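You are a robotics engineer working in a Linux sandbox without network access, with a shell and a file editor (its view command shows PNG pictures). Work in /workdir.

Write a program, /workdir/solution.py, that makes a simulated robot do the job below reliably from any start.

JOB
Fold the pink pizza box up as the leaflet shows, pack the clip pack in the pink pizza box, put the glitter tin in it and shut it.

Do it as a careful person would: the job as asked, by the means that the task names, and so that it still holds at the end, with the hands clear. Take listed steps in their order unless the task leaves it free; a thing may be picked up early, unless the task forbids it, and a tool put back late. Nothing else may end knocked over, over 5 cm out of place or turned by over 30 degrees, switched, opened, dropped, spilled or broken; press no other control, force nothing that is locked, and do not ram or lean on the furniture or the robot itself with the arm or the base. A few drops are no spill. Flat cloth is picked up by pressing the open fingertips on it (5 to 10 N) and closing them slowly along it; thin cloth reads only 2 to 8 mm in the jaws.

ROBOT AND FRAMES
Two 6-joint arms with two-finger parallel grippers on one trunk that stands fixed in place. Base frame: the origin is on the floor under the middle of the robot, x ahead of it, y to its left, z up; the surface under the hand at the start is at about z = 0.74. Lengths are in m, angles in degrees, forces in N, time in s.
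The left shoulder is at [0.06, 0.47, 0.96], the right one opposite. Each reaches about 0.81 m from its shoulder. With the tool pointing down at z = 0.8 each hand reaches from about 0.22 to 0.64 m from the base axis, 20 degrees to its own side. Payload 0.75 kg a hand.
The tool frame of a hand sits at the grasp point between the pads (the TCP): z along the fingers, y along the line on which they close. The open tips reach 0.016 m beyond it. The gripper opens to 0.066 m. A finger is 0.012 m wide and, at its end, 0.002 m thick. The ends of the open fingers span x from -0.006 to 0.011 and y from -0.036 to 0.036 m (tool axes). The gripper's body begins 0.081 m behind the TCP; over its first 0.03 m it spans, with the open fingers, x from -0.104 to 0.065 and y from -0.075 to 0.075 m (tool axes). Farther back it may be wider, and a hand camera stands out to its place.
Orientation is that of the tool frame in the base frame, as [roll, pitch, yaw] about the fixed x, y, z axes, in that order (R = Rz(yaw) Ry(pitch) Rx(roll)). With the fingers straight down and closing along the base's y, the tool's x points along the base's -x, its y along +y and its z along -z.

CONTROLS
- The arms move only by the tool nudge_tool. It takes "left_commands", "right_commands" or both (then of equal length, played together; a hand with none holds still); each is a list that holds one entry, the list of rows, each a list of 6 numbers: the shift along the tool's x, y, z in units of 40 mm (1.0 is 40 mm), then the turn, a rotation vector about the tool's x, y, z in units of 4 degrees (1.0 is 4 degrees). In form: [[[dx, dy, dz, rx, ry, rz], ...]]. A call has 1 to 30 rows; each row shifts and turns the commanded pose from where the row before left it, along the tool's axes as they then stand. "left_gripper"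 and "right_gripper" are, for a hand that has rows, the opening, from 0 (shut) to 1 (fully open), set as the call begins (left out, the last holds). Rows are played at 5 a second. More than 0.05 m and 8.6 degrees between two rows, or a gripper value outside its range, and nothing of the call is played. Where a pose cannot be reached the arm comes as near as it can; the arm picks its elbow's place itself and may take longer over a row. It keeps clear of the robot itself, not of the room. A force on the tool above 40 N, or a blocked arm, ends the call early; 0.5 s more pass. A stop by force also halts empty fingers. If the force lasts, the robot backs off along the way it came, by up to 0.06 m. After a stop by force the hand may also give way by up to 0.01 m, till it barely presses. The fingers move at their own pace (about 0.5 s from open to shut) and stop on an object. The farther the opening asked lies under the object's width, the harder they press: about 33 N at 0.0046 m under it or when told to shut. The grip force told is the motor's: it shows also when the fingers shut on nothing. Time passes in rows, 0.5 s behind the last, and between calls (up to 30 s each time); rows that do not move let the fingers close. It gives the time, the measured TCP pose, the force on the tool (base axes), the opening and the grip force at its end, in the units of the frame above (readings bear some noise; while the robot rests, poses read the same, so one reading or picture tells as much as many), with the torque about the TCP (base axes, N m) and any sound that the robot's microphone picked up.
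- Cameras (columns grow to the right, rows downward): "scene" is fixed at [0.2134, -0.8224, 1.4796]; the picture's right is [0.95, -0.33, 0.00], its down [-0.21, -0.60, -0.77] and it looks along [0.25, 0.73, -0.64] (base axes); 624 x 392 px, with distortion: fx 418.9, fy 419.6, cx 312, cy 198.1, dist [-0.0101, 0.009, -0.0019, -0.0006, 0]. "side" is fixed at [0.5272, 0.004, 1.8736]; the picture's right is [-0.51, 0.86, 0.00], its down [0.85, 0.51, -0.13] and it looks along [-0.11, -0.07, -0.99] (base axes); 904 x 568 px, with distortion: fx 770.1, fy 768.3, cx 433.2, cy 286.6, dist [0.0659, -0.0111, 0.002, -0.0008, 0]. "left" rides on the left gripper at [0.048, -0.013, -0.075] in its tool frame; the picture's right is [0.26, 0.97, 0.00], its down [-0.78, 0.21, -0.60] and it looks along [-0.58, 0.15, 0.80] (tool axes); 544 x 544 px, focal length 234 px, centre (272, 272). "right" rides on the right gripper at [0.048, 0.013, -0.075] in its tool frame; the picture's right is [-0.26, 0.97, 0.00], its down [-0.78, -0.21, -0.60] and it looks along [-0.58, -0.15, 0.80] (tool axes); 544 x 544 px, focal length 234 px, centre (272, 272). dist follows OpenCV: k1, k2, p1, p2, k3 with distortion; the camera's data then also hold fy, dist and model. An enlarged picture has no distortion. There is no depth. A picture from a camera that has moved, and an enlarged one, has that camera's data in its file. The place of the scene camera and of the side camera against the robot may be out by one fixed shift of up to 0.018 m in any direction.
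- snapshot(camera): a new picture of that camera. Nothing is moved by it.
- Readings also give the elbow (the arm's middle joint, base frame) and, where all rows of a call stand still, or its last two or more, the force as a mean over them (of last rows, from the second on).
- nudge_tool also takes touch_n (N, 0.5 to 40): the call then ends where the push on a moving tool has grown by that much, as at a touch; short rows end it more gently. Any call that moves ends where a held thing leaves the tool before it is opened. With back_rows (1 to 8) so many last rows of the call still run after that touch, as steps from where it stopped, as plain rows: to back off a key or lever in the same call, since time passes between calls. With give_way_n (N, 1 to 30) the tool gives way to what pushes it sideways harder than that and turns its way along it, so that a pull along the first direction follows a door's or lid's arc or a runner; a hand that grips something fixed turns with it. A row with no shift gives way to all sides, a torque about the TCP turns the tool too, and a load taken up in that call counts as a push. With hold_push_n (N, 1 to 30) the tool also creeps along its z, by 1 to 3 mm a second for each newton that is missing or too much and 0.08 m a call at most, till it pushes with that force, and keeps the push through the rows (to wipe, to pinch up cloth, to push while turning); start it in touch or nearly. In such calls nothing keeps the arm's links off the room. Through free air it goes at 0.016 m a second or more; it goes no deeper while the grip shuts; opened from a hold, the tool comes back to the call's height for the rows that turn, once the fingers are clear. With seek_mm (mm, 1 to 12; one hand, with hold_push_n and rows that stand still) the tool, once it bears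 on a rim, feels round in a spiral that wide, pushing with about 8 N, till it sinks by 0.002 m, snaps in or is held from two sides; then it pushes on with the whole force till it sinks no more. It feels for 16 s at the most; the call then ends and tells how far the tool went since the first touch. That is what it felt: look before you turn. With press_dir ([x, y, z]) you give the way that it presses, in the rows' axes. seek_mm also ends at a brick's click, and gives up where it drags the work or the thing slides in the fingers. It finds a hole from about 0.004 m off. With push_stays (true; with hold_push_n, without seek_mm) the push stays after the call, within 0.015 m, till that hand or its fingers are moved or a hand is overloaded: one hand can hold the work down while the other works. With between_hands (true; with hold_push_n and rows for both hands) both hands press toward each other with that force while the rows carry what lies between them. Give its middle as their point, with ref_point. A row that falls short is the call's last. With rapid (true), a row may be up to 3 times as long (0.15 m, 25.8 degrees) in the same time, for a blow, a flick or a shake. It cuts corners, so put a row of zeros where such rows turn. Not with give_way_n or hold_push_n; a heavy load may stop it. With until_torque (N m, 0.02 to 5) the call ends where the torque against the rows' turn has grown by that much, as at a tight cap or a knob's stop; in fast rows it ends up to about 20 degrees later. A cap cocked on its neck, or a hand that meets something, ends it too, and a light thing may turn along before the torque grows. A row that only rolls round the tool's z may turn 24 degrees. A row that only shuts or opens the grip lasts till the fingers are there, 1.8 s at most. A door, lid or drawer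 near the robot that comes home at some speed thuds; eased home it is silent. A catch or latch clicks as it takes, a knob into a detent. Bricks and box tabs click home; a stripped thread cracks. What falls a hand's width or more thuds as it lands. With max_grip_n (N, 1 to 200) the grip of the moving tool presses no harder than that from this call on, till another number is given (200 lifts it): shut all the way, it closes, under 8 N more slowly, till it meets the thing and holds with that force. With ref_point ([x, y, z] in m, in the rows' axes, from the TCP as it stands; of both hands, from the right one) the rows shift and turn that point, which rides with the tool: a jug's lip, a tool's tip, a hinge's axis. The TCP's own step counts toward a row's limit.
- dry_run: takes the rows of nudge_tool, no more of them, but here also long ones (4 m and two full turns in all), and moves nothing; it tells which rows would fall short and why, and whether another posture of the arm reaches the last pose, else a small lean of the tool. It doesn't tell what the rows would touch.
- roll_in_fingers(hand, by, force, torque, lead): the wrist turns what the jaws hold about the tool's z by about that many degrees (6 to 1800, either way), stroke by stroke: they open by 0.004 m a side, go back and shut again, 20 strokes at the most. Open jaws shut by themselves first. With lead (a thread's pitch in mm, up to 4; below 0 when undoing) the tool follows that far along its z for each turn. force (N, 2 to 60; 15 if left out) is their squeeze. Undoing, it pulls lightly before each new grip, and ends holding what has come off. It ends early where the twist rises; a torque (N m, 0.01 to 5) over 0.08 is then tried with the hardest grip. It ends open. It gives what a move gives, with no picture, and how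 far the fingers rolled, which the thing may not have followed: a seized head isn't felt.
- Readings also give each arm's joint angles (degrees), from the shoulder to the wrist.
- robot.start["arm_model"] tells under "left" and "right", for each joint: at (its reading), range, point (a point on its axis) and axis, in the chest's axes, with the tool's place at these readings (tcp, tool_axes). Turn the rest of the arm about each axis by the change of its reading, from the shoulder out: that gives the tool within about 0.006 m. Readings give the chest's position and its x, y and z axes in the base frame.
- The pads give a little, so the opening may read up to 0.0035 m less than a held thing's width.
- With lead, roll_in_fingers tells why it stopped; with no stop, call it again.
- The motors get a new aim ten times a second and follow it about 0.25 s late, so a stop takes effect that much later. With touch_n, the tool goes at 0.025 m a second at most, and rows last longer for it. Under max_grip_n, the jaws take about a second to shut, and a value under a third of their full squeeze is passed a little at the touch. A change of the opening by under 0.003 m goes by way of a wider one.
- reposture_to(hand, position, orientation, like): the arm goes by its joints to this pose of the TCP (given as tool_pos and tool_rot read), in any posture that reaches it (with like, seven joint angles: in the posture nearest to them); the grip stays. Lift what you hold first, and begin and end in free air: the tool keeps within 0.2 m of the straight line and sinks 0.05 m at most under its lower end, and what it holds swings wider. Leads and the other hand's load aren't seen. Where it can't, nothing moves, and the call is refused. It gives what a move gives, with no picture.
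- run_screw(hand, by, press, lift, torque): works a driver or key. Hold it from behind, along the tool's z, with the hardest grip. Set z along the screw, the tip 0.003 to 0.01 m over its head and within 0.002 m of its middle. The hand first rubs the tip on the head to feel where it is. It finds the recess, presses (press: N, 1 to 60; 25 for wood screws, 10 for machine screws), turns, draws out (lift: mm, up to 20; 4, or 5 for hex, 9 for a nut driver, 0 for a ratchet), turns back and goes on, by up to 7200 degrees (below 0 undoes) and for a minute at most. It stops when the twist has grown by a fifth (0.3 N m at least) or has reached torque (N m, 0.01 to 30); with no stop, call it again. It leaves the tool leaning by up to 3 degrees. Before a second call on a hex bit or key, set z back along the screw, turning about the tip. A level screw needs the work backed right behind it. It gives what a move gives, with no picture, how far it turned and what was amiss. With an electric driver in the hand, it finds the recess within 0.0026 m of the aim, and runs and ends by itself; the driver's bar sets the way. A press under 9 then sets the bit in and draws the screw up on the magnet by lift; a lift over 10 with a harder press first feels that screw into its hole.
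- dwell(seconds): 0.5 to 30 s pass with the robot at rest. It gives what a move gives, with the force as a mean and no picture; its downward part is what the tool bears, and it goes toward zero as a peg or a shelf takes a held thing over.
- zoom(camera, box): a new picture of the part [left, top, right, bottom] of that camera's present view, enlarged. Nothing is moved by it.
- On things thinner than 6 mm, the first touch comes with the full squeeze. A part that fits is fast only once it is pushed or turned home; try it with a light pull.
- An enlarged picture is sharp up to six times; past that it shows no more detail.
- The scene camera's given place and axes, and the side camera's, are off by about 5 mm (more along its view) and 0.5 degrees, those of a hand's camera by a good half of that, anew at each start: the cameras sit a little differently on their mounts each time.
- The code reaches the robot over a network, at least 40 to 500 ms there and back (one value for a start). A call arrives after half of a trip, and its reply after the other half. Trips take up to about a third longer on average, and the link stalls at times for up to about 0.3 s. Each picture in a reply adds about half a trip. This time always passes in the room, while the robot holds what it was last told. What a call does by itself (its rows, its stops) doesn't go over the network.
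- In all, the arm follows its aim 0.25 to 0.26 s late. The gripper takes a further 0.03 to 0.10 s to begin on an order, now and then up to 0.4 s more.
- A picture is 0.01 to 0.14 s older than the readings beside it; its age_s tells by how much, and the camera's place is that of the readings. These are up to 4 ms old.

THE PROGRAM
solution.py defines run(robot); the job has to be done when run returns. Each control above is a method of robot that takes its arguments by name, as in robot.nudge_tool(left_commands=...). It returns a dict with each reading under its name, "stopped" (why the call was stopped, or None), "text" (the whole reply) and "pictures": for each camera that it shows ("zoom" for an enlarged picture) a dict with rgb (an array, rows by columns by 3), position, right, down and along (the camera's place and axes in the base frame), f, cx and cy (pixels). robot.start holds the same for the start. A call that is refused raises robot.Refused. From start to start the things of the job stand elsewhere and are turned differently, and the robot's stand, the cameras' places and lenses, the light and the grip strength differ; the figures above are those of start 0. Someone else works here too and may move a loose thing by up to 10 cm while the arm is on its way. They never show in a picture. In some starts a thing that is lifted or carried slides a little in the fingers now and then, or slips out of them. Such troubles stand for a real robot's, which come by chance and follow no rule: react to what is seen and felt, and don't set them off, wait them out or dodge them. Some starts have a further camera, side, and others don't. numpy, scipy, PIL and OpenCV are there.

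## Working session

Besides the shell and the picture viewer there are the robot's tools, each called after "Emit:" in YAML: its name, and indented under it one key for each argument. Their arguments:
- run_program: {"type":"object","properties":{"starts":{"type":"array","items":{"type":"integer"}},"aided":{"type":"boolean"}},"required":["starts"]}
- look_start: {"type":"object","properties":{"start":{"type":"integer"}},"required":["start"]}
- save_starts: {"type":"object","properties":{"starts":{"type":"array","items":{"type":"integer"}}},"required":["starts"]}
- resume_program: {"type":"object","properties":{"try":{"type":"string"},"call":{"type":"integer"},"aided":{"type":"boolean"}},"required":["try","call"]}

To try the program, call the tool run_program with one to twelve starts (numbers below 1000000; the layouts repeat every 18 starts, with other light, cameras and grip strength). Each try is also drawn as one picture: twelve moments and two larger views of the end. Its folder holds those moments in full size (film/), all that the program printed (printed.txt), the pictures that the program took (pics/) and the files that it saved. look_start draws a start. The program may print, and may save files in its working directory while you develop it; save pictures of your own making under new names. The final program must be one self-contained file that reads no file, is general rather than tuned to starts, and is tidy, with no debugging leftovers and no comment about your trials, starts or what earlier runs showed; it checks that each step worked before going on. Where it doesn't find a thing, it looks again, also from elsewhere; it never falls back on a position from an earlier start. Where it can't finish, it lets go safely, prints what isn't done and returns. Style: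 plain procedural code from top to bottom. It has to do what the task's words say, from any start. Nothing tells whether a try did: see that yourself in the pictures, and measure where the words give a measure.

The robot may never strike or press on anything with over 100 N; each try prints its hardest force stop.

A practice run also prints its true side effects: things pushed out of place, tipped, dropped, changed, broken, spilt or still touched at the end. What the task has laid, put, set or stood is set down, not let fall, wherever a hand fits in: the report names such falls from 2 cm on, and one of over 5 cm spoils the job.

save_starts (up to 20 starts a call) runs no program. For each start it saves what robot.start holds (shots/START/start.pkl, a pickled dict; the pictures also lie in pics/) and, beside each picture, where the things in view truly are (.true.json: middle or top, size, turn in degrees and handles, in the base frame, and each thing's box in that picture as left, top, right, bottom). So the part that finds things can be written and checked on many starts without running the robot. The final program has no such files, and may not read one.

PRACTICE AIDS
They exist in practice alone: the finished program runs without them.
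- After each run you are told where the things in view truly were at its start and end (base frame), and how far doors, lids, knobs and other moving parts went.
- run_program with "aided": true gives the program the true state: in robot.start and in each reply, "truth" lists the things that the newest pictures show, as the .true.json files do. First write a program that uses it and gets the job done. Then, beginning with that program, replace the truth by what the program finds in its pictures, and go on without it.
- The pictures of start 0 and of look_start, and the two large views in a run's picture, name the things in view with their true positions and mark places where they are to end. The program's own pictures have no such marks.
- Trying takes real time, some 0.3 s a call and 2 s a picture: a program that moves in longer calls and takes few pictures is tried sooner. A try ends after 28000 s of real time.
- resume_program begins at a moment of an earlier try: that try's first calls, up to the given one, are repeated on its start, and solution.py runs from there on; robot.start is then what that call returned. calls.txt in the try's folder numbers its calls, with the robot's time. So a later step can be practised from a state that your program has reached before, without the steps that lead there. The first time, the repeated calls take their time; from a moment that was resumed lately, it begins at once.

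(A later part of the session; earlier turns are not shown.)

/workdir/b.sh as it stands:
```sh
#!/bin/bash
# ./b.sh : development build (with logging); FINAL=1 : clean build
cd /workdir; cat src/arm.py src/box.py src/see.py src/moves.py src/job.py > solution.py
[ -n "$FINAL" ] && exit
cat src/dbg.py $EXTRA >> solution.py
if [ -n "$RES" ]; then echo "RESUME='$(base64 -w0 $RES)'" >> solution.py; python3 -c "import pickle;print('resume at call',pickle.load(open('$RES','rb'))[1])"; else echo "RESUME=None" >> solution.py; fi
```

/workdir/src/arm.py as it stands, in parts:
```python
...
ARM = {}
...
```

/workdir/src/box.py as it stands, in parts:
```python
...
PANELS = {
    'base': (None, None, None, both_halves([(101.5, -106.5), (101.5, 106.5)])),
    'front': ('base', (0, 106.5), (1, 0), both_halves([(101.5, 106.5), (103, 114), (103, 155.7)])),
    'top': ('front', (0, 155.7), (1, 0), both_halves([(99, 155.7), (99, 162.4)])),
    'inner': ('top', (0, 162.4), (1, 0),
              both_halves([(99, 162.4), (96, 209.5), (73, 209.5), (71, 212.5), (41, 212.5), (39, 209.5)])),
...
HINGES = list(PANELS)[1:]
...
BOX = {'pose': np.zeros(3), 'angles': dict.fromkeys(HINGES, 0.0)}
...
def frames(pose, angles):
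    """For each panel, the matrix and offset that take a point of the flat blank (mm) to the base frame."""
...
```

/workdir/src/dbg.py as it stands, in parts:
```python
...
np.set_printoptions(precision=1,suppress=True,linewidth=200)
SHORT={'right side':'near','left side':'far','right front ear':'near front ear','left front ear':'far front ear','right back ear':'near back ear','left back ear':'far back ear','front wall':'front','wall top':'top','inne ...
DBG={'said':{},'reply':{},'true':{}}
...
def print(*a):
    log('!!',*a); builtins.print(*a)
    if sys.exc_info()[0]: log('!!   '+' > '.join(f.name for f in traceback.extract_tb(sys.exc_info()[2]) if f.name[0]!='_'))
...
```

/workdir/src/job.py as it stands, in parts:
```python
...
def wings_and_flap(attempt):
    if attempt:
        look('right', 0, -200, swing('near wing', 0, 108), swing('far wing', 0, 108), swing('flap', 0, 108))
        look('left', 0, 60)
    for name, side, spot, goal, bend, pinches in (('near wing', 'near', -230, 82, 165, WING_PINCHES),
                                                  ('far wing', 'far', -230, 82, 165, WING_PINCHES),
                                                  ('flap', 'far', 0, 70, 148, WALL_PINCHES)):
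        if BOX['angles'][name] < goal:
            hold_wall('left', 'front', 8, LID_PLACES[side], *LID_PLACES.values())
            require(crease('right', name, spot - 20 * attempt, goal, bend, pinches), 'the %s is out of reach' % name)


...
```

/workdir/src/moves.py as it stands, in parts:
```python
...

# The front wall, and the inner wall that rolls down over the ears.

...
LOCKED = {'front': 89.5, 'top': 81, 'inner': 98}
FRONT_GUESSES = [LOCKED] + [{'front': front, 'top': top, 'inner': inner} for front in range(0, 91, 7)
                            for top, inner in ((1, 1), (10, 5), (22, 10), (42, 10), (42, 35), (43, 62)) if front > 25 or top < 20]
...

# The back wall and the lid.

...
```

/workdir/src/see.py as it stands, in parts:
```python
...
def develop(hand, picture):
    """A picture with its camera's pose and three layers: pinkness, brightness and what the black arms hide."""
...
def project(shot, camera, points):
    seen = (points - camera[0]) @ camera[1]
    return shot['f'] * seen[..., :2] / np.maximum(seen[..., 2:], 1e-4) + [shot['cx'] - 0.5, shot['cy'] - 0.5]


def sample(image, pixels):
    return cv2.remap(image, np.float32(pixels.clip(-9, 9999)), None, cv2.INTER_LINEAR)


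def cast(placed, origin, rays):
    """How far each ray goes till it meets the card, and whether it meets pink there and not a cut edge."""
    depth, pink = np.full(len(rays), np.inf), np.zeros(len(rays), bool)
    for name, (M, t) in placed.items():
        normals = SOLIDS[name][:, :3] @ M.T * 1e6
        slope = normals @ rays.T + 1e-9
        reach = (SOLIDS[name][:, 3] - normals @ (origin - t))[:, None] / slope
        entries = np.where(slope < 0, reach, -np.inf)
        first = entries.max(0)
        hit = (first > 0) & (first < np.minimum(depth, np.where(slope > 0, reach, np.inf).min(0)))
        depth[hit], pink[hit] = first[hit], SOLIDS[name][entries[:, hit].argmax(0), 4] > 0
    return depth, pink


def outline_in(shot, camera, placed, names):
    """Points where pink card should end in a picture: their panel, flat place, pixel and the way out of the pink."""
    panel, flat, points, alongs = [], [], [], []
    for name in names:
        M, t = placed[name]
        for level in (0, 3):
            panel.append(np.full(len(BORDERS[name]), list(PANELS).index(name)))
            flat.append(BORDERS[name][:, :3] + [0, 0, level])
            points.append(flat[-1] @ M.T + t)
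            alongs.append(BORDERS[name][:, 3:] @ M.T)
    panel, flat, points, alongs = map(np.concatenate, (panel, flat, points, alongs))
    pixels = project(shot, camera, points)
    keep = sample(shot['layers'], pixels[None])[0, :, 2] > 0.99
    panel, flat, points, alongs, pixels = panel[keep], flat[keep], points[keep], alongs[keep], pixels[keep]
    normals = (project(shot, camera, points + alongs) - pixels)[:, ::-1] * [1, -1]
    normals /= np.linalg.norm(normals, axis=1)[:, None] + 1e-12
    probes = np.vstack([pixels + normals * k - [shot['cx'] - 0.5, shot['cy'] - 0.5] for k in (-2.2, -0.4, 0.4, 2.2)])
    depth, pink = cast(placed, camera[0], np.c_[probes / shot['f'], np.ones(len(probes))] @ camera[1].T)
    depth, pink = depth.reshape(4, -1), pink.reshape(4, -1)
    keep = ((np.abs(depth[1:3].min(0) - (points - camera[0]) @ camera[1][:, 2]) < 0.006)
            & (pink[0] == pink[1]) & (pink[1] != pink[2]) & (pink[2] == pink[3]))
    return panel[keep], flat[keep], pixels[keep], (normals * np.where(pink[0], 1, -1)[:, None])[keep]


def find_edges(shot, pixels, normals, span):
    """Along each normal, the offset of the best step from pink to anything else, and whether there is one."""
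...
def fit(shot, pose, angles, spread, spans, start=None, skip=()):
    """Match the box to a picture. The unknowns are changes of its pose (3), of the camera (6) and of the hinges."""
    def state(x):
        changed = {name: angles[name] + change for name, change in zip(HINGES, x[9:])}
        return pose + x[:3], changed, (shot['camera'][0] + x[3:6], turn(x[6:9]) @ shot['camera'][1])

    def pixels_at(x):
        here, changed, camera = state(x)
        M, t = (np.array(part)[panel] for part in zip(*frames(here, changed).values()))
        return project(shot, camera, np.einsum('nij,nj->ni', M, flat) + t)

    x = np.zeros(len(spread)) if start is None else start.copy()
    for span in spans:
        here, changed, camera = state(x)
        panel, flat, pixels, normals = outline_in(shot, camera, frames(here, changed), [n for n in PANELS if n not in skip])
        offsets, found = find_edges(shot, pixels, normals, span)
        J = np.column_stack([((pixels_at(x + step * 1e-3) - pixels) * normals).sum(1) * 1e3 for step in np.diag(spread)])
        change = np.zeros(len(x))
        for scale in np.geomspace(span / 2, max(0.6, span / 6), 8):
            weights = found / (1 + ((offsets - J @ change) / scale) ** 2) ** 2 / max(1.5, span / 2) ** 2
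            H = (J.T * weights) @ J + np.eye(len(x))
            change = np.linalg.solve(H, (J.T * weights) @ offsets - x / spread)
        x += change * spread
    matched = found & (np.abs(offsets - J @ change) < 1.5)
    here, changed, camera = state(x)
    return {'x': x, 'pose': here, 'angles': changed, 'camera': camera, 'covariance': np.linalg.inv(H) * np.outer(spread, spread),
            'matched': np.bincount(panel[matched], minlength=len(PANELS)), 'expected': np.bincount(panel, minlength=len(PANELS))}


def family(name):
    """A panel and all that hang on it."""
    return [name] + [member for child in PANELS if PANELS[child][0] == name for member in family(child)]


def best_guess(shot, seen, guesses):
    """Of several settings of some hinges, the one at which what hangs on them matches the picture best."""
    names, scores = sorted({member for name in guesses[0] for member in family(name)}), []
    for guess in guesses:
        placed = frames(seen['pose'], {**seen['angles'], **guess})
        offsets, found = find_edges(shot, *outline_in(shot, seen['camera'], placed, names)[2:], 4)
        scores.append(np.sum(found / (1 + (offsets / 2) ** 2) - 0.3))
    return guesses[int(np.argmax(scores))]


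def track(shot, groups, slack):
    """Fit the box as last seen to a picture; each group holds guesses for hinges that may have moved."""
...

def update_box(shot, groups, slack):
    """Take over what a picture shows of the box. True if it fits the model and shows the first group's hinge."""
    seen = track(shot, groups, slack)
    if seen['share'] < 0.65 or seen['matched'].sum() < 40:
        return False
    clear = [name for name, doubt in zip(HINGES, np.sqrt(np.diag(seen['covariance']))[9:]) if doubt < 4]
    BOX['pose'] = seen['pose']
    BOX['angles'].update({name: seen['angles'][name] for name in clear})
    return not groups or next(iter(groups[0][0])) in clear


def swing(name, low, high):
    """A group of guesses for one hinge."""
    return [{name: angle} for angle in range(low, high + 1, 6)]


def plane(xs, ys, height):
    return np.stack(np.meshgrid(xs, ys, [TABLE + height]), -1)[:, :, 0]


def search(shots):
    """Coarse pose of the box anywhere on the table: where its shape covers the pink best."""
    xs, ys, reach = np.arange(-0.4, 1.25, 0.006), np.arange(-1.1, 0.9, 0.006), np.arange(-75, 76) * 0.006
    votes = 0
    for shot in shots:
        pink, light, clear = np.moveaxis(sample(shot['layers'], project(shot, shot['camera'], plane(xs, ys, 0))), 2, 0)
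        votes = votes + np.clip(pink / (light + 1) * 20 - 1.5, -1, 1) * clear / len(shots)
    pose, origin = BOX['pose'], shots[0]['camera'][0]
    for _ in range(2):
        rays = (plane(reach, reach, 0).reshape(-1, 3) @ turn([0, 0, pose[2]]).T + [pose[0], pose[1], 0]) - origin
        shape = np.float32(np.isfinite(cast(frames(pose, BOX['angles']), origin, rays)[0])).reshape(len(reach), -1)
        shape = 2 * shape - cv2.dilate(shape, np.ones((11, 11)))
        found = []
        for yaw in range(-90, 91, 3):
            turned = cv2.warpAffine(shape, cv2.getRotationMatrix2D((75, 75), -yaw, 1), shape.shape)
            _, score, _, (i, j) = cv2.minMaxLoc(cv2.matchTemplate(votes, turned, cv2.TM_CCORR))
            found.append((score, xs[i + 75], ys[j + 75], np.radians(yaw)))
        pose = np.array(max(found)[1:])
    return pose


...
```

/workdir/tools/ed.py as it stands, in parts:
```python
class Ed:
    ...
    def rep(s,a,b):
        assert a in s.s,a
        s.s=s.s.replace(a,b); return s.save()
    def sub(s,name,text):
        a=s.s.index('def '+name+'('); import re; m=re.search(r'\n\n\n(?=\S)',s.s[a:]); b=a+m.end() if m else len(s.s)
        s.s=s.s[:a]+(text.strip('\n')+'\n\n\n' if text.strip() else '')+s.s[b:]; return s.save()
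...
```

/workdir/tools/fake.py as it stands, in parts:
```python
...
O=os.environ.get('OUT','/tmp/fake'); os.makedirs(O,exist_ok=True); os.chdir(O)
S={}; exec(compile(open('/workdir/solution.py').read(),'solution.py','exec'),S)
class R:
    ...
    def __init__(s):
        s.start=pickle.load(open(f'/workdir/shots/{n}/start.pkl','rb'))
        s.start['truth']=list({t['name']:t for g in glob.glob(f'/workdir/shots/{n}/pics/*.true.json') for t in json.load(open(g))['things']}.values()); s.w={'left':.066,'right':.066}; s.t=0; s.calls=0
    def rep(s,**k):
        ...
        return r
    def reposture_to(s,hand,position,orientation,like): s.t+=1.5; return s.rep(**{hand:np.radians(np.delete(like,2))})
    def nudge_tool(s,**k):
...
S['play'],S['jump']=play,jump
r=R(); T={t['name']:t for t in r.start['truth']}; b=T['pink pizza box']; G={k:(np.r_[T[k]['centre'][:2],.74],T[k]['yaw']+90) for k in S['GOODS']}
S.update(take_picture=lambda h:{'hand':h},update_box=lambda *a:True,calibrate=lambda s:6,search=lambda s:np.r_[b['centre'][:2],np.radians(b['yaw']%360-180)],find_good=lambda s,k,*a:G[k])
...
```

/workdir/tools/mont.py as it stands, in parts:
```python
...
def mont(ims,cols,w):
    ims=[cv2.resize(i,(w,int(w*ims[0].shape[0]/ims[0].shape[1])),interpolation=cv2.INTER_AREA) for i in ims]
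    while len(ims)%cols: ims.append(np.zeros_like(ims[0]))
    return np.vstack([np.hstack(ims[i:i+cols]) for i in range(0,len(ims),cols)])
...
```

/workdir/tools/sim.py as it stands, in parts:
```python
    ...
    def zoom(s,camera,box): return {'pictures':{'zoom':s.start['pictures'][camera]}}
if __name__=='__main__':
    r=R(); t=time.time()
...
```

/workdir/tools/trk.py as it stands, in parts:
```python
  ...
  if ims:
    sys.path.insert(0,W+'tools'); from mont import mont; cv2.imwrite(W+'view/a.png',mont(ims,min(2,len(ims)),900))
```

```bash
cd /workdir && cat runs/034_start0/pics/287_left.json | head -c 600; echo; head -5 runs/034_start0/calls.txt; cat > tools/tv.py <<'E'
"""tools/tv.py RUNDIR n [n...] : redo the look of these snaps with the present src and draw it -> view/a.png (env G=groups expr)"""
import pickle,glob,sys,os,time,json
W='/workdir/'
for f in ('arm','box','see','moves','job'): exec(open(W+'src/%s.py'%f).read())
SH={'right side':'near','left side':'far','right front ear':'near front ear','left front ear':'far front ear','right back ear':'near back ear','left back ear':'far back ear','front wall':'front','wall top':'top','inner wall':'inner','back wall':'back','lid':'lid','right lid wing':'near wing','left lid wing':'far wing','lid flap':'flap'}
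ab=lambda k: k if ' ' not in k else ''.join(w[0] for w in k.split())
_J={}
def load(d,n):
    kw,pics,truth,A,B=pickle.load(open('%s/snap%03d.pkl'%(d,n),'rb')); h=kw['camera']; p=pics[h]
    if 'rgb' not in p:
        if d not in _J: _J[d]=[(f,json.load(open(f))) for f in sorted(glob.glob(d+'/pics/*.json')) if not f.endswith('.true.json')]
        f=min((np.linalg.norm(np.array(j['position'])-p['position'])+np.linalg.norm(np.array(j['along'])-p['along'])+1e-7*abs(int(os.path.basename(f).split('_')[0])-n),f) for f,j in _J[d] if h in os.path.basename(f))[1]
        p['rgb']=cv2.imread(f[:-5]+'.png')[...,::-1].copy(); p['file']=f[:-5]+'.png'
    ARM.update(A); BOX['pose']=B['pose']; BOX['angles']={**dict.fromkeys(HINGES,0.),**B['angles']}
    truth=truth or []
    ta={SH[t['name'][15:]]:t['now'] for t in truth if 'now' in t and t['name'][15:] in SH}; b=[x for x in truth if x['name']=='pink pizza box']
    lf='%s/look%03d.pkl'%(d,n); groups,slack=pickle.load(open(lf,'rb')) if os.path.exists(lf) else ([],.005)
    if os.environ.get('G'): groups=eval(os.environ['G'])
    return develop(h,p),groups,slack,ta,(b[0] if b else None),truth
def draw(shot,seen,name):
    im=cv2.resize(shot['rgb'][...,::-1].copy(),None,fx=2,fy=2); pl,fl,px,n=outline_in(shot,seen['camera'],frames(seen['pose'],seen['angles']),list(PANELS)); o,f=find_edges(shot,px,n,3)
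    for p,a,b in zip(px,o,f): cv2.circle(im,tuple(np.round((p*2+.5)*16).astype(int).tolist()),32,(0,255,0) if b and abs(a)<1.5 else (255,0,0),-1,cv2.LINE_AA,4)
    cv2.putText(im,name,(5,30),0,1,(0,255,255),2); return im
def report(tag,shot,s,groups,ta,b):
    sd=dict(zip(HINGES,np.sqrt(np.diag(s['covariance']))[9:])); loose=[n for g in groups for n in g[0]]
    print(tag,shot['hand'][0],'%d/%d'%(s['matched'].sum(),s['expected'].sum()),b and ((s['pose'][:2]-b['centre'][:2])*1000).round(),' '.join('%s=%.0f(%.0f)~%.1f'%(ab(n),s['angles'][n],ta.get(n,-99),sd[n]) for n in HINGES if n in loose or abs(s['angles'][n]-ta.get(n,s['angles'][n]))>4))
if __name__=='__main__':
    ims=[]; d=None
    for a in sys.argv[1:]:
        if not a.isdigit(): d=a; continue
        shot,groups,slack,ta,b,_=load(d,int(a)); s=track(shot,groups,slack); report(d[-3:]+' '+a,shot,s,groups,ta,b); ims.append(draw(shot,s,d[-3:]+' '+a))
    sys.path.insert(0,W+'tools'); from mont import mont; c=1 if len(ims)<2 else 2 if len(ims)<5 else 3; cv2.imwrite(W+'view/a.png',mont(ims,c,[0,900,700,500][c]))
E
G='[FRONT_GUESSES]' python3 tools/tv.py runs/034_start0 247 runs/034_start5 225 runs/034_start1 233 runs/034_start6 242
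```

```text
{"position": [0.2425, 0.1054, 0.9705], "right": [0.7871, 0.615, -0.0468], "down": [0.3203, -0.3428, 0.8831], "along": [0.5271, -0.7101, -0.4668], "f": 233.5, "cx": 272.0, "cy": 272.0, "age_s": 0.019}
1 1.6 s reposture_to
2 3.5 s reposture_to
3 4.9 s reposture_to
4 6.4 s reposture_to
5 6.9 s snapshot
rt0 247 l 134/150 [ 1. -2.] front=77(90)~6.2 top=45(80)~6.0 inner=63(99)~6.5 ffe=85(90)~2.0
rt5 225 l 151/165 [ 0. -2.] front=89(90)~1.7 top=81(79)~8.0 inner=98(100)~8.0 ffe=84(90)~2.0
rt1 233 l 159/185 [ 1. -1.] front=51(51)~0.8 top=43(43)~5.3 inner=62(62)~5.6
rt6 242 l 158/161 [ 1. -1.] front=89(90)~1.0 top=81(81)~8.0 inner=98(98)~8.0
```

View /workdir/view/a.png

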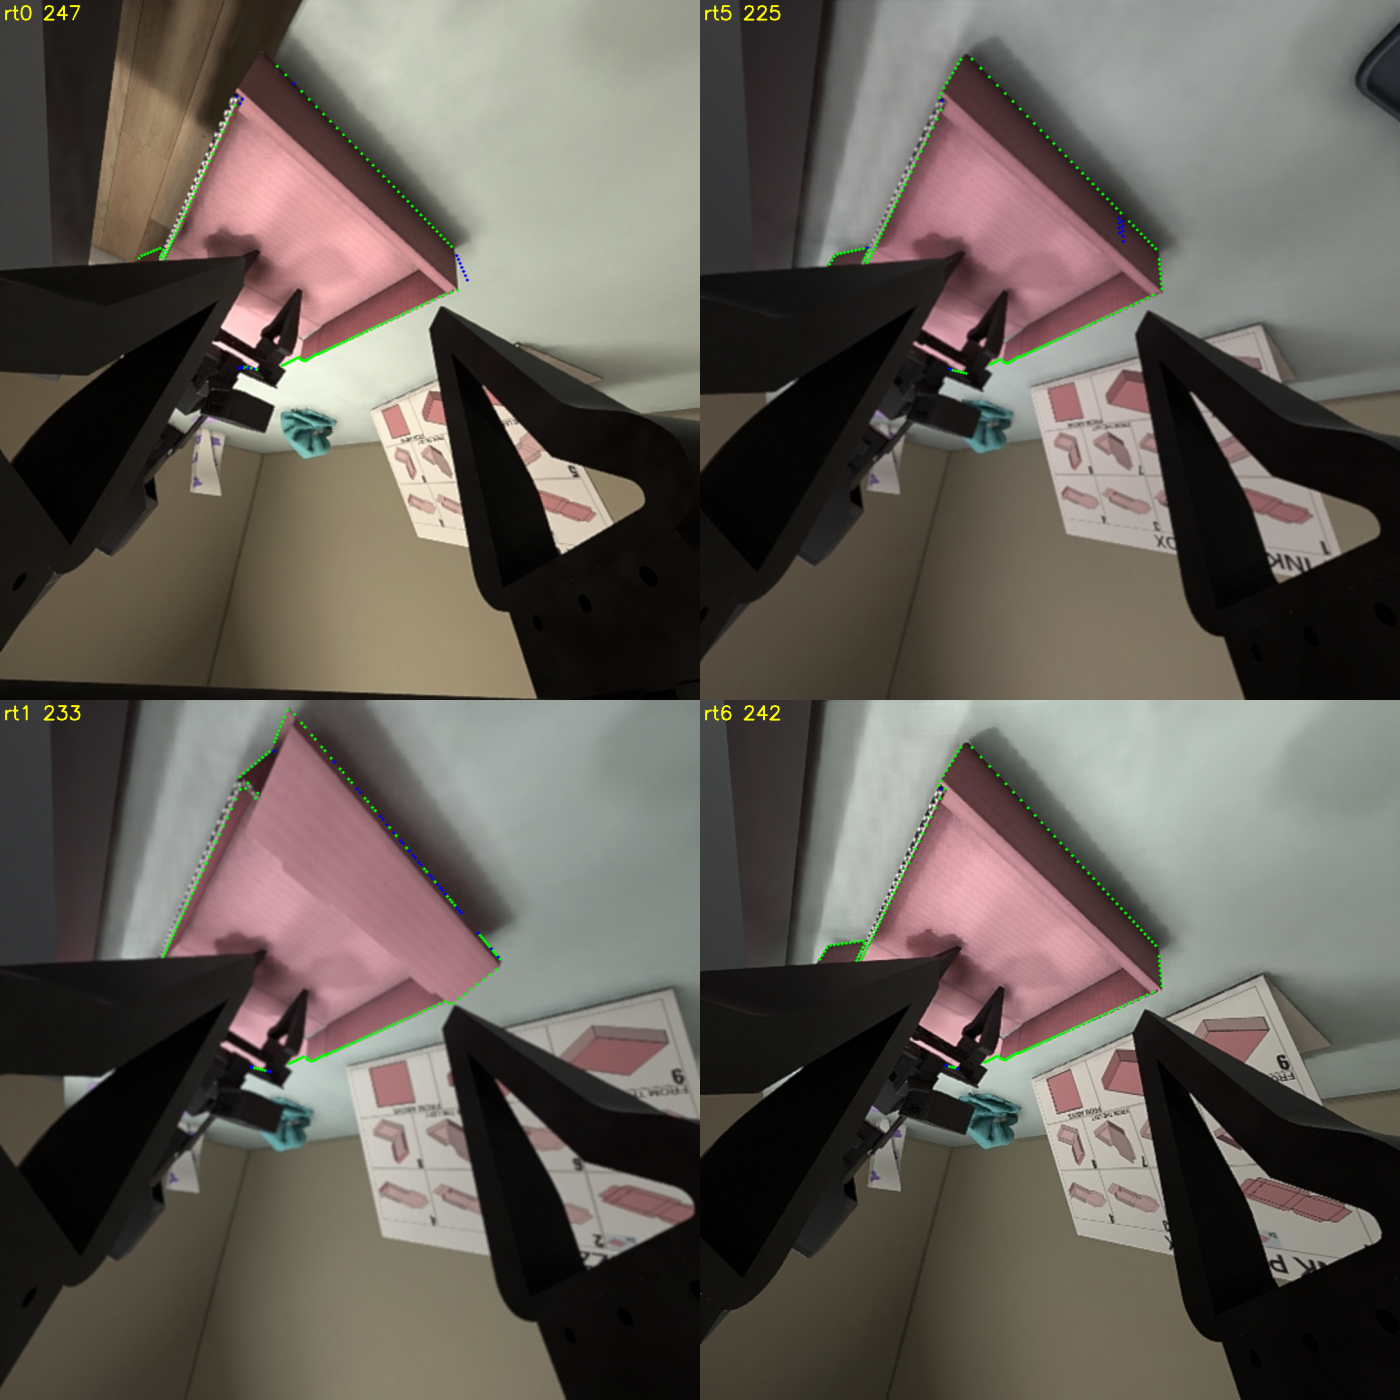

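```bash
cd /workdir && cat tools/ed.py && PYTHONPATH=tools python3 - <<'E'
from ed import Ed
e=Ed('src/see.py')
e.sub('best_guess','''def best_guess(shot, seen, guesses):
    """Of several settings of some hinges, the one at which the outline matches the picture best."""
    scores = []
    for guess in guesses:
        placed = frames(seen['pose'], {**seen['angles'], **guess})
        offsets, found = find_edges(shot, *outline_in(shot, seen['camera'], placed, PANELS)[2:], 4)
        scores.append(np.sum(found / (1 + (offsets / 2) ** 2) - 0.4))
    return guesses[int(np.argmax(scores))]
''')
e.sub('update_box','''def update_box(shot, groups, slack):
    """Take over what a picture shows of the box. True if it fits the model and shows the first group of hinges."""
    def clear(names):
        places = [9 + HINGES.index(name) for name in names]
        return np.linalg.eigvalsh(seen['covariance'][np.ix_(places, places)])[0] < 4 ** 2

    seen = track(shot, groups, slack)
    if seen['share'] < 0.65 or seen['matched'].sum() < 40:
        return False
    BOX['pose'] = seen['pose']
    for names in [[name] for name in HINGES] + [guesses[0] for guesses in groups]:
        if clear(names):
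            BOX['angles'].update({name: seen['angles'][name] for name in names})
    return not groups or clear(groups[0][0])
''')
E
./b.sh; (python3 /tmp/t1.py 0 5 > /tmp/o1.txt & python3 /tmp/t1.py 1 6 > /tmp/o2.txt; wait; cat /tmp/o1.txt /tmp/o2.txt | grep -v '  [0-9.]*s$')
```

```text
class Ed:
    def __init__(s,f): s.f='/workdir/'+f; s.s=open(s.f).read()
    def rep(s,a,b):
        assert a in s.s,a
        s.s=s.s.replace(a,b); return s.save()
    def sub(s,name,text):
        a=s.s.index('def '+name+'('); import re; m=re.search(r'\n\n\n(?=\S)',s.s[a:]); b=a+m.end() if m else len(s.s)
        s.s=s.s[:a]+(text.strip('\n')+'\n\n\n' if text.strip() else '')+s.s[b:]; return s.save()
    def save(s): open(s.f,'w').write(s.s); return s
0 154 r 72/91 [-0.  0.] far=85(85)~1.1 2.2s
0 184 l 227/234 [ 1. -0.] nfe=91(91)~1.1 1.2s
0 198 l 183/232 [ 2. -1.] ffe=86(85)~1.3 3.8s
0 213 r 64/70 [1. 1.] front=27(37)~3.2 top=22(1)~7.6 inner=10(1)~7.7 1.4s
0 247 l 141/148 [ 1. -2.] front=89(90)~1.2 top=81(80)~8.0 inner=98(99)~8.0 2.1s
0 308 r 131/179 [-1.  1.] fw=8(7)~2.6 2.8s
0 316 r 112/146 [-2.  0.] fw=26(23)~2.1 2.7s
0 328 r 117/145 [-1.  1.] fw=76(75)~1.0 2.6s
0 340 r 111/138 [-1.  2.] fw=96(97)~0.8 2.7s
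0 351 r 58/59 [-0.  3.] flap=21(20)~2.2 0.7s
0 360 r 56/57 [-0.  2.] flap=37(36)~1.6 0.7s
0 372 r 43/45 [-2.  2.] flap=85(84)~1.1 0.6s
0 387 r 193/224 [ 1. -0.] nw=17(18)~1.3 3.9s
0 396 r 181/212 [-0.  0.] nw=39(39)~0.9 3.4s
0 408 r 207/239 [-0.  1.] nw=84(84)~0.4 3.5s
0 474 l 109/109 [ 0. -1.] lid=40(91)~8.0 back=59(91)~2.6 1.6s
5 160 l 236/240 [-1.  0.] nfe=91(90)~1.1 1.4s
5 166 l 189/219 [-0.  0.] far=91(90)~0.7 3.0s
5 174 l 209/227 [-0.  0.] ffe=84(84)~1.2 1.3s
5 189 r 64/72 [ 2. -1.] front=35(37)~4.4 top=2(1)~7.3 inner=2(1)~7.4 4.3s
5 225 l 150/158 [ 0. -2.] front=89(90)~1.9 top=44(79)~6.9 inner=63(100)~7.4 2.1s
5 276 r 180/195 [-2. -0.] fw=8(9)~2.5 0.9s
5 284 r 146/168 [-2. -1.] fw=31(30)~1.8 2.6s
5 295 r 125/133 [-2.  0.] fw=77(77)~0.6 0.9s
5 327 r 152/168 [-1.  0.] fw=99(99)~1.0 2.8s
5 338 r 54/55 [-1.  0.] flap=19(18)~2.6 0.7s
5 346 r 55/55 [-0. -0.] flap=37(36)~2.2 0.7s
5 358 r 48/49 [-1. -1.] flap=84(82)~1.1 0.6s
5 370 r 46/48 [-1.  0.] flap=97(97)~1.0 0.7s
5 385 r 236/251 [-1.  0.] nw=17(17)~1.2 1.4s
5 394 r 242/255 [-0.  0.] nw=37(37)~0.8 1.2s
5 406 r 275/292 [-0.  1.] nw=82(82)~0.3 1.0s
5 417 r 281/295 [-0.  0.] nw=95(95)~0.3 1.0s
5 483 l 130/130 [-1. -2.] lid=70(71)~2.5 back=86(85)~2.4 1.3s
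1 154 r 117/121 [-0. -0.] near=83(83)~0.8 nbe=-1(-10)~1.4 nfe=-9(-10)~0.8 2.2s
1 164 l 179/192 [ 0. -0.] near=89(89)~0.5 1.2s
1 175 l 196/205 [1. 0.] nfe=91(89)~1.1 1.3s
1 181 l 163/174 [1. 0.] far=90(90)~0.8 1.2s
1 189 l 202/214 [ 1. -1.] ffe=84(83)~1.2 1.2s
1 204 r 48/63 [5. 1.] front=26(37)~3.2 top=21(1)~7.7 inner=9(1)~7.8 4.3s
1 233 l 109/156 [ 2. -1.] front=73(51)~4.4 top=42(43)~5.8 inner=61(62)~6.2 6.1s
6 158 r 172/178 [ 1. -0.] near=90(91)~0.3 nbe=-33(-34)~1.7 nfe=-34(-34)~0.7 6.3s
6 179 l 219/224 [1. 0.] nfe=90(90)~1.1 1.1s
6 185 l 181/195 [2. 1.] far=91(90)~0.7 1.0s
6 193 l 203/213 [ 1. -0.] ffe=87(87)~1.3 1.3s
6 208 r 48/64 [5. 0.] front=27(37)~3.2 top=22(1)~7.7 inner=10(1)~7.8 4.0s
6 242 l 158/161 [ 1. -1.] front=89(90)~1.0 top=81(81)~8.0 inner=98(98)~8.0 1.8s
6 312 r 119/133 [-2.  1.] fw=23(20)~2.3 1.0s
6 320 r 115/132 [-2.  0.] fw=34(30)~1.8 2.5s
6 331 r 106/126 [-1.  1.] fw=79(79)~1.0 2.8s
6 343 r 132/150 [-0.  1.] fw=70(71)~0.8 1.9s
6 355 r 160/181 [-1.  1.] fw=98(99)~0.3 1.0s
6 366 r 54/55 [0. 2.] flap=20(20)~2.5 0.8s
6 375 r 55/56 [1. 2.] flap=37(36)~2.0 0.7s
6 387 r 46/50 [0. 2.] flap=81(80)~1.1 1.8s
6 400 r 40/46 [1. 2.] flap=97(96)~1.1 2.1s
6 415 r 241/259 [1. 1.] nw=17(18)~1.2 1.2s
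6 425 r 212/226 [-0.  0.] nw=38(39)~0.8 1.4s
6 437 r 247/271 [-0.  1.] nw=84(84)~0.3 1.3s
6 503 l 119/129 [ 0. -1.] lid=-1(72)~6.3 back=29(85)~5.0 1.8s
```

```bash
cd /workdir && PYTHONPATH=tools python3 - <<'E'
from ed import Ed
e=Ed('src/see.py')
e.sub('best_guess','''def best_guess(shot, seen, guesses):
    """Of several settings of some hinges, the one at which the card's outline and area match the picture best."""
    camera, moving, scores = seen['camera'], {member for name in guesses[0] for member in family(name)}, []
    grid = np.mgrid[2:shot['rgb'].shape[1]:6, 2:shot['rgb'].shape[0]:6].reshape(2, -1).T
    rays, placed = rays_through(shot, camera, grid), frames(seen['pose'], seen['angles'])
    votes = pink_votes(shot, grid[None])[0] * np.isinf(cast(placed, camera[0], rays, set(PANELS) - moving)[0])
    for guess in guesses:
        placed = frames(seen['pose'], {**seen['angles'], **guess})
        offsets, found = find_edges(shot, *outline_in(shot, camera, placed, PANELS)[2:], 4)
        area = votes @ np.isfinite(cast(placed, camera[0], rays, moving)[0])
        scores.append(np.sum(found / (1 + (offsets / 2) ** 2) - 0.3) + 0.4 * area)
    return guesses[int(np.argmax(scores))]
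''')
e.rep('''def cast(placed, origin, rays):''','''def pink_votes(shot, pixels):
    """From 1 where the picture is pink to -1 where it is not; 0 where that cannot be seen."""
    pink, light, clear = np.moveaxis(sample(shot['layers'], pixels), 2, 0)
    return np.clip(pink / (light + 1) * 20 - 1.5, -1, 1) * clear


def rays_through(shot, camera, pixels):
    return np.c_[(pixels - [shot['cx'] - 0.5, shot['cy'] - 0.5]) / shot['f'], np.ones(len(pixels))] @ camera[1].T


def cast(placed, origin, rays, names=PANELS):''')
e.rep('''    for name, (M, t) in placed.items():
        normals''','''    for name in names:
        M, t = placed[name]
        normals''')
e.rep('''    probes = np.vstack([pixels + normals * k - [shot['cx'] - 0.5, shot['cy'] - 0.5] for k in (-2.2, -0.4, 0.4, 2.2)])
    depth, pink = cast(placed, camera[0], np.c_[probes / shot['f'], np.ones(len(probes))] @ camera[1].T)
''','''    probes = np.vstack([pixels + normals * k for k in (-2.2, -0.4, 0.4, 2.2)])
    depth, pink = cast(placed, camera[0], rays_through(shot, camera, probes))
''')
e.rep('''    votes = 0
    for shot in shots:
        pink, light, clear = np.moveaxis(sample(shot['layers'], project(shot, shot['camera'], plane(xs, ys, 0))), 2, 0)
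        votes = votes + np.clip(pink / (light + 1) * 20 - 1.5, -1, 1) * clear / len(shots)
''','''    votes = np.mean([pink_votes(shot, project(shot, shot['camera'], plane(xs, ys, 0))) for shot in shots], 0)
''')
m=Ed('src/moves.py')
m.rep("for front in range(0, 91, 7)","for front in range(0, 71, 7)")
E
./b.sh; (python3 /tmp/t1.py 0 5 2 > /tmp/o1.txt & python3 /tmp/t1.py 1 6 15 17 > /tmp/o2.txt; wait; cat /tmp/o1.txt /tmp/o2.txt | grep -v '  [0-9.]*s$' | python3 -c "
import sys,re
for l in sys.stdin:
    bad=any(abs(float(a)-float(b))>3.5 for a,b in re.findall(r'=(-?\d+)\((-?\d+)\)',l)); m,e=map(int,re.search(r'(\d+)/(\d+)',l).groups())
    if bad or m/(e+5)<.72 or m<45 or 'lid' in l: print(l,end='')
"; wc -l /tmp/o?.txt)
```

```text
0 213 r 64/70 [1. 1.] front=27(37)~3.2 top=22(1)~7.6 inner=10(1)~7.7 1.5s
0 308 r 132/179 [-1.  1.] fw=9(7)~2.7 2.7s
0 340 r 138/237 [-1.  3.] fw=110(97)~6.5 2.7s
0 372 r 43/45 [-2.  2.] flap=85(84)~1.1 0.6s
0 474 l 107/111 [ 0. -1.] lid=10(91)~8.0 back=20(91)~8.0 2.0s
5 327 r 185/264 [-1.  1.] fw=109(99)~6.5 2.7s
5 370 r 41/87 [-1.  0.] flap=103(97)~1.4 2.2s
5 483 l 130/130 [-1. -2.] lid=70(71)~2.5 back=86(85)~2.4 2.0s
2 196 r 44/72 [6. 1.] front=42(36)~8.0 top=42(1)~5.7 inner=35(1)~5.8 4.1s
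2 393 r 229/311 [1. 1.] nw=93(73)~6.5 3.7s
2 471 l 124/126 [ 0. -1.] lid=10(92)~6.3 back=20(90)~4.9 1.8s
1 154 r 117/127 [0. 0.] near=83(83)~0.6 nbe=12(-10)~8.0 nfe=-9(-10)~0.8 2.6s
1 204 r 48/63 [5. 1.] front=26(37)~3.2 top=21(1)~7.7 inner=9(1)~7.8 4.1s
6 158 r 86/137 [-2. -2.] near=90(91)~1.0 nbe=4(-34)~1.6 nfe=-36(-34)~1.0 6.8s
6 208 r 48/64 [5. 0.] front=27(37)~3.2 top=22(1)~7.7 inner=10(1)~7.8 3.9s
6 320 r 115/132 [-2.  0.] fw=34(30)~1.8 2.7s
6 400 r 40/46 [1. 2.] flap=97(96)~1.1 1.9s
6 503 l 118/128 [ 0. -1.] lid=11(72)~6.4 back=21(85)~4.9 2.0s
15 189 r 56/60 [1. 0.] front=27(38)~3.1 top=22(1)~7.7 inner=10(1)~7.8 1.3s
15 227 l 160/172 [ 0. -2.] front=89(90)~1.1 top=81(76)~8.0 inner=98(102)~8.0 1.8s
15 442 l 112/116 [-1. -2.] lid=-0(91)~8.0 back=20(90)~8.0 2.0s
17 187 r 54/79 [ 2. -1.] front=25(36)~6.3 top=41(1)~6.8 inner=34(1)~6.6 4.4s
17 319 r 42/57 [-2.  1.] flap=28(18)~4.0 1.9s
17 484 l 117/117 [ 0. -1.] lid=90(91)~5.7 back=89(88)~5.7 1.7s
   70 /tmp/o0.txt
   71 /tmp/o1.txt
   79 /tmp/o2.txt
  220 total
```

```bash
cd /workdir && G="[swing('far wing',0,108)]" python3 tools/tv.py runs/034_start0 340 runs/034_start5 327; cp view/a.png /tmp/a1.png;  G="[swing('near wing',0,108)]" python3 tools/tv.py runs/034_start2 393; cp view/a.png /tmp/a2.png; G="[swing('flap',0,108)]" python3 tools/tv.py runs/034_start5 370; python3 - <<'E'
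import cv2,numpy as np
a,b,c=[cv2.imread(f) for f in ('/tmp/a1.png','/tmp/a2.png','view/a.png')]
cv2.imwrite('view/a.png',np.vstack([a,np.hstack([cv2.resize(x,(700,700)) for x in (b,c)])]))
E
```

```text
rt0 340 r 138/237 [-1.  3.] fw=110(97)~6.5
rt5 327 r 185/264 [-1.  1.] fw=109(99)~6.5
rt2 393 r 229/311 [1. 1.] nw=93(73)~6.5
rt5 370 r 41/87 [-1.  0.] flap=103(97)~1.4
```

View /workdir/view/a.png

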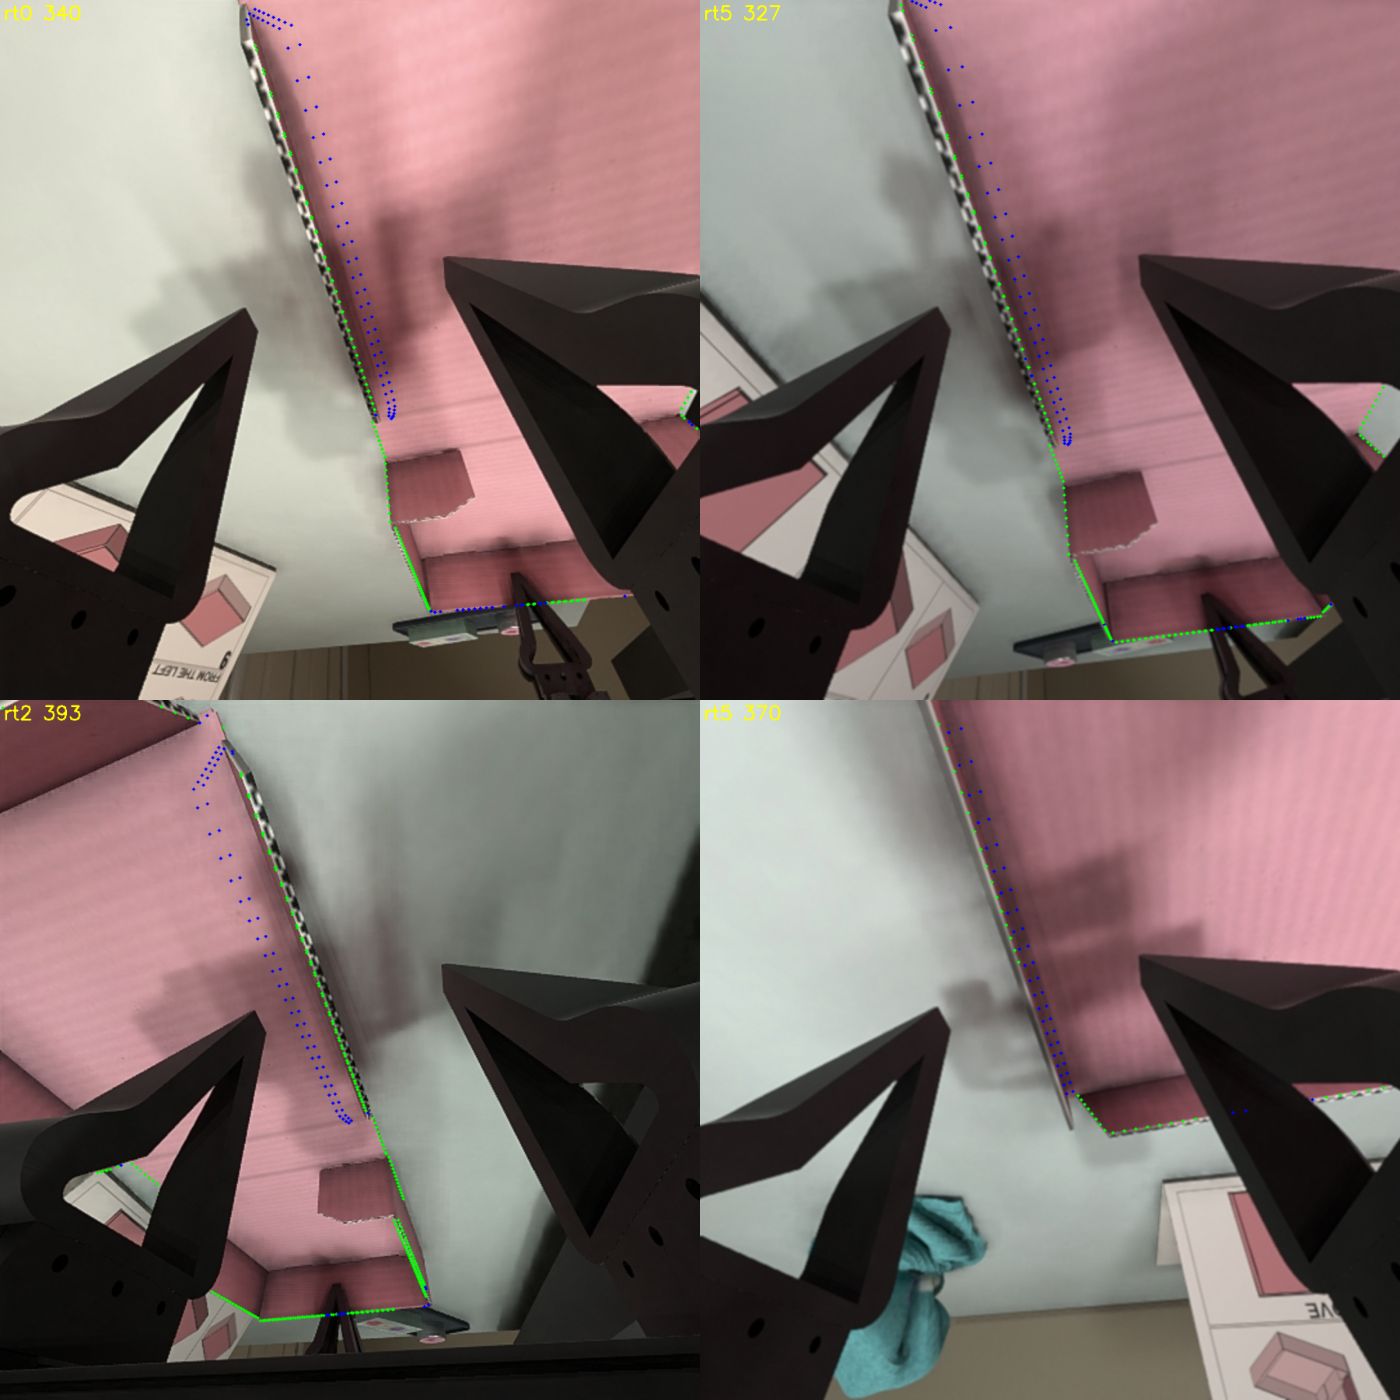

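```bash
cd /workdir && PYTHONPATH=tools python3 - <<'E'
from ed import Ed
e=Ed('src/see.py')
e.sub('best_guess','''def best_guess(shot, seen, guesses):
    """Of several settings of some hinges, the one at which the card's outline and area match the picture best."""
    grid = np.mgrid[2:shot['rgb'].shape[1]:7, 2:shot['rgb'].shape[0]:7].reshape(2, -1).T
    camera, votes, scores = seen['camera'], pink_votes(shot, grid[None])[0], []
    for guess in guesses:
        placed = frames(seen['pose'], {**seen['angles'], **guess})
        offsets, found = find_edges(shot, *outline_in(shot, camera, placed, PANELS)[2:], 4)
        area = votes @ cast(placed, camera[0], rays_through(shot, camera, grid))[1]
        scores.append(np.sum(found / (1 + (offsets / 2) ** 2) - 0.3) + 0.4 * area)
    return guesses[int(np.argmax(scores))]
''')
e.rep('''def cast(placed, origin, rays, names=PANELS):''','''def cast(placed, origin, rays):''')
e.rep('''    for name in names:
        M, t = placed[name]
        normals''','''    for name, (M, t) in placed.items():
        normals''')
E
cat > /tmp/f1.py <<'E'
import sys,re
for l in sys.stdin:
    bad=any(abs(float(a)-float(b))>3.5 for a,b in re.findall(r'=(-?\d+)\((-?\d+)\)',l)); m,e=map(int,re.search(r'(\d+)/(\d+)',l).groups())
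    if bad or m/(e+5)<.72 or m<45 or 'lid' in l: print(l,end='')
E
./b.sh; (python3 /tmp/t1.py 0 5 2 > /tmp/o1.txt & python3 /tmp/t1.py 1 6 15 17 > /tmp/o2.txt; wait; cat /tmp/o1.txt /tmp/o2.txt | grep -v '  [0-9.]*s$' | python3 /tmp/f1.py)
```

```text
0 213 r 64/70 [1. 1.] front=27(37)~3.2 top=22(1)~7.6 inner=10(1)~7.7 1.3s
0 308 r 131/179 [-1.  1.] fw=8(7)~2.6 2.3s
0 372 r 43/45 [-2.  2.] flap=85(84)~1.1 0.6s
0 474 l 107/111 [ 0. -1.] lid=10(91)~8.0 back=20(91)~8.0 1.5s
5 483 l 130/130 [-1. -2.] lid=70(71)~2.5 back=86(85)~2.4 1.5s
2 196 r 44/72 [6. 1.] front=42(36)~8.0 top=42(1)~5.7 inner=35(1)~5.8 4.4s
2 393 r 229/311 [1. 1.] nw=93(73)~6.5 3.3s
2 471 l 124/126 [ 0. -1.] lid=10(92)~6.3 back=20(90)~4.9 1.7s
1 154 r 117/121 [-0. -0.] near=83(83)~0.8 nbe=-1(-10)~1.4 nfe=-9(-10)~0.8 3.3s
1 204 r 48/63 [5. 1.] front=26(37)~3.2 top=21(1)~7.7 inner=9(1)~7.8 4.1s
6 208 r 48/64 [5. 0.] front=27(37)~3.2 top=22(1)~7.7 inner=10(1)~7.8 3.8s
6 320 r 115/132 [-2.  0.] fw=34(30)~1.8 1.8s
6 400 r 40/46 [1. 2.] flap=97(96)~1.1 1.7s
6 503 l 119/129 [ 0. -1.] lid=-1(72)~6.3 back=29(85)~5.0 1.5s
15 189 r 56/60 [1. 0.] front=27(38)~3.1 top=22(1)~7.7 inner=10(1)~7.8 1.4s
15 227 l 160/172 [ 0. -2.] front=89(90)~1.1 top=81(76)~8.0 inner=98(102)~8.0 1.6s
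15 442 l 112/116 [-1. -2.] lid=-0(91)~8.0 back=20(90)~8.0 1.8s
17 187 r 51/80 [ 4. -1.] front=35(36)~7.6 top=42(1)~6.2 inner=35(1)~6.1 4.0s
17 484 l 117/117 [ 0. -1.] lid=90(91)~5.7 back=89(88)~5.7 1.8s
```

```bash
cd /workdir && ./b.sh && WARN=1 python3 tools/fake.py 107 2>&1 | tail -5
```

```text
The box is folded, packed and shut.
fake ok t=591 calls=422
bear:890>first_stroke>crease>side_walls right leaflet -2; bear:892>first_stroke>crease>side_walls right leaflet -9; first_stroke:909>crease>side_walls right leaflet -6; bear:890>stroke>crease>side_walls right leaflet -2; bear:892>stroke>crease>side_walls right leaflet -9; stroke:926>crease>side_walls right table 24; ease_off:939>stroke>crease>side_walls right table 25; roll_front:1072>inner_wall left card 11; roll_front:1072>inner_wall hands 29; fly:739>press_tabs>inner_wall hands 18; press_tabs:1115>inner_wall hands 12; press_tabs:1116>inner_wall hands 14; press_tabs:1117>inner_wall hands 12; press_tabs:1120>inner_wall hands 25; stroke:926>crease>wings_and_flap right table 23; ease_off:939>stroke>crease>wings_and_flap right table 23; stow:1254>glitter_tin left card 11; release:754>stow>glitter_tin left card 11; shut_lid:1191>lid right card 1; shut_lid:1193>lid right card 1; shut_lid:1197>lid hands 28; shut_lid:1198>lid hands 30 TIGHT right press_tabs 28 room 7 ease 1.00
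```

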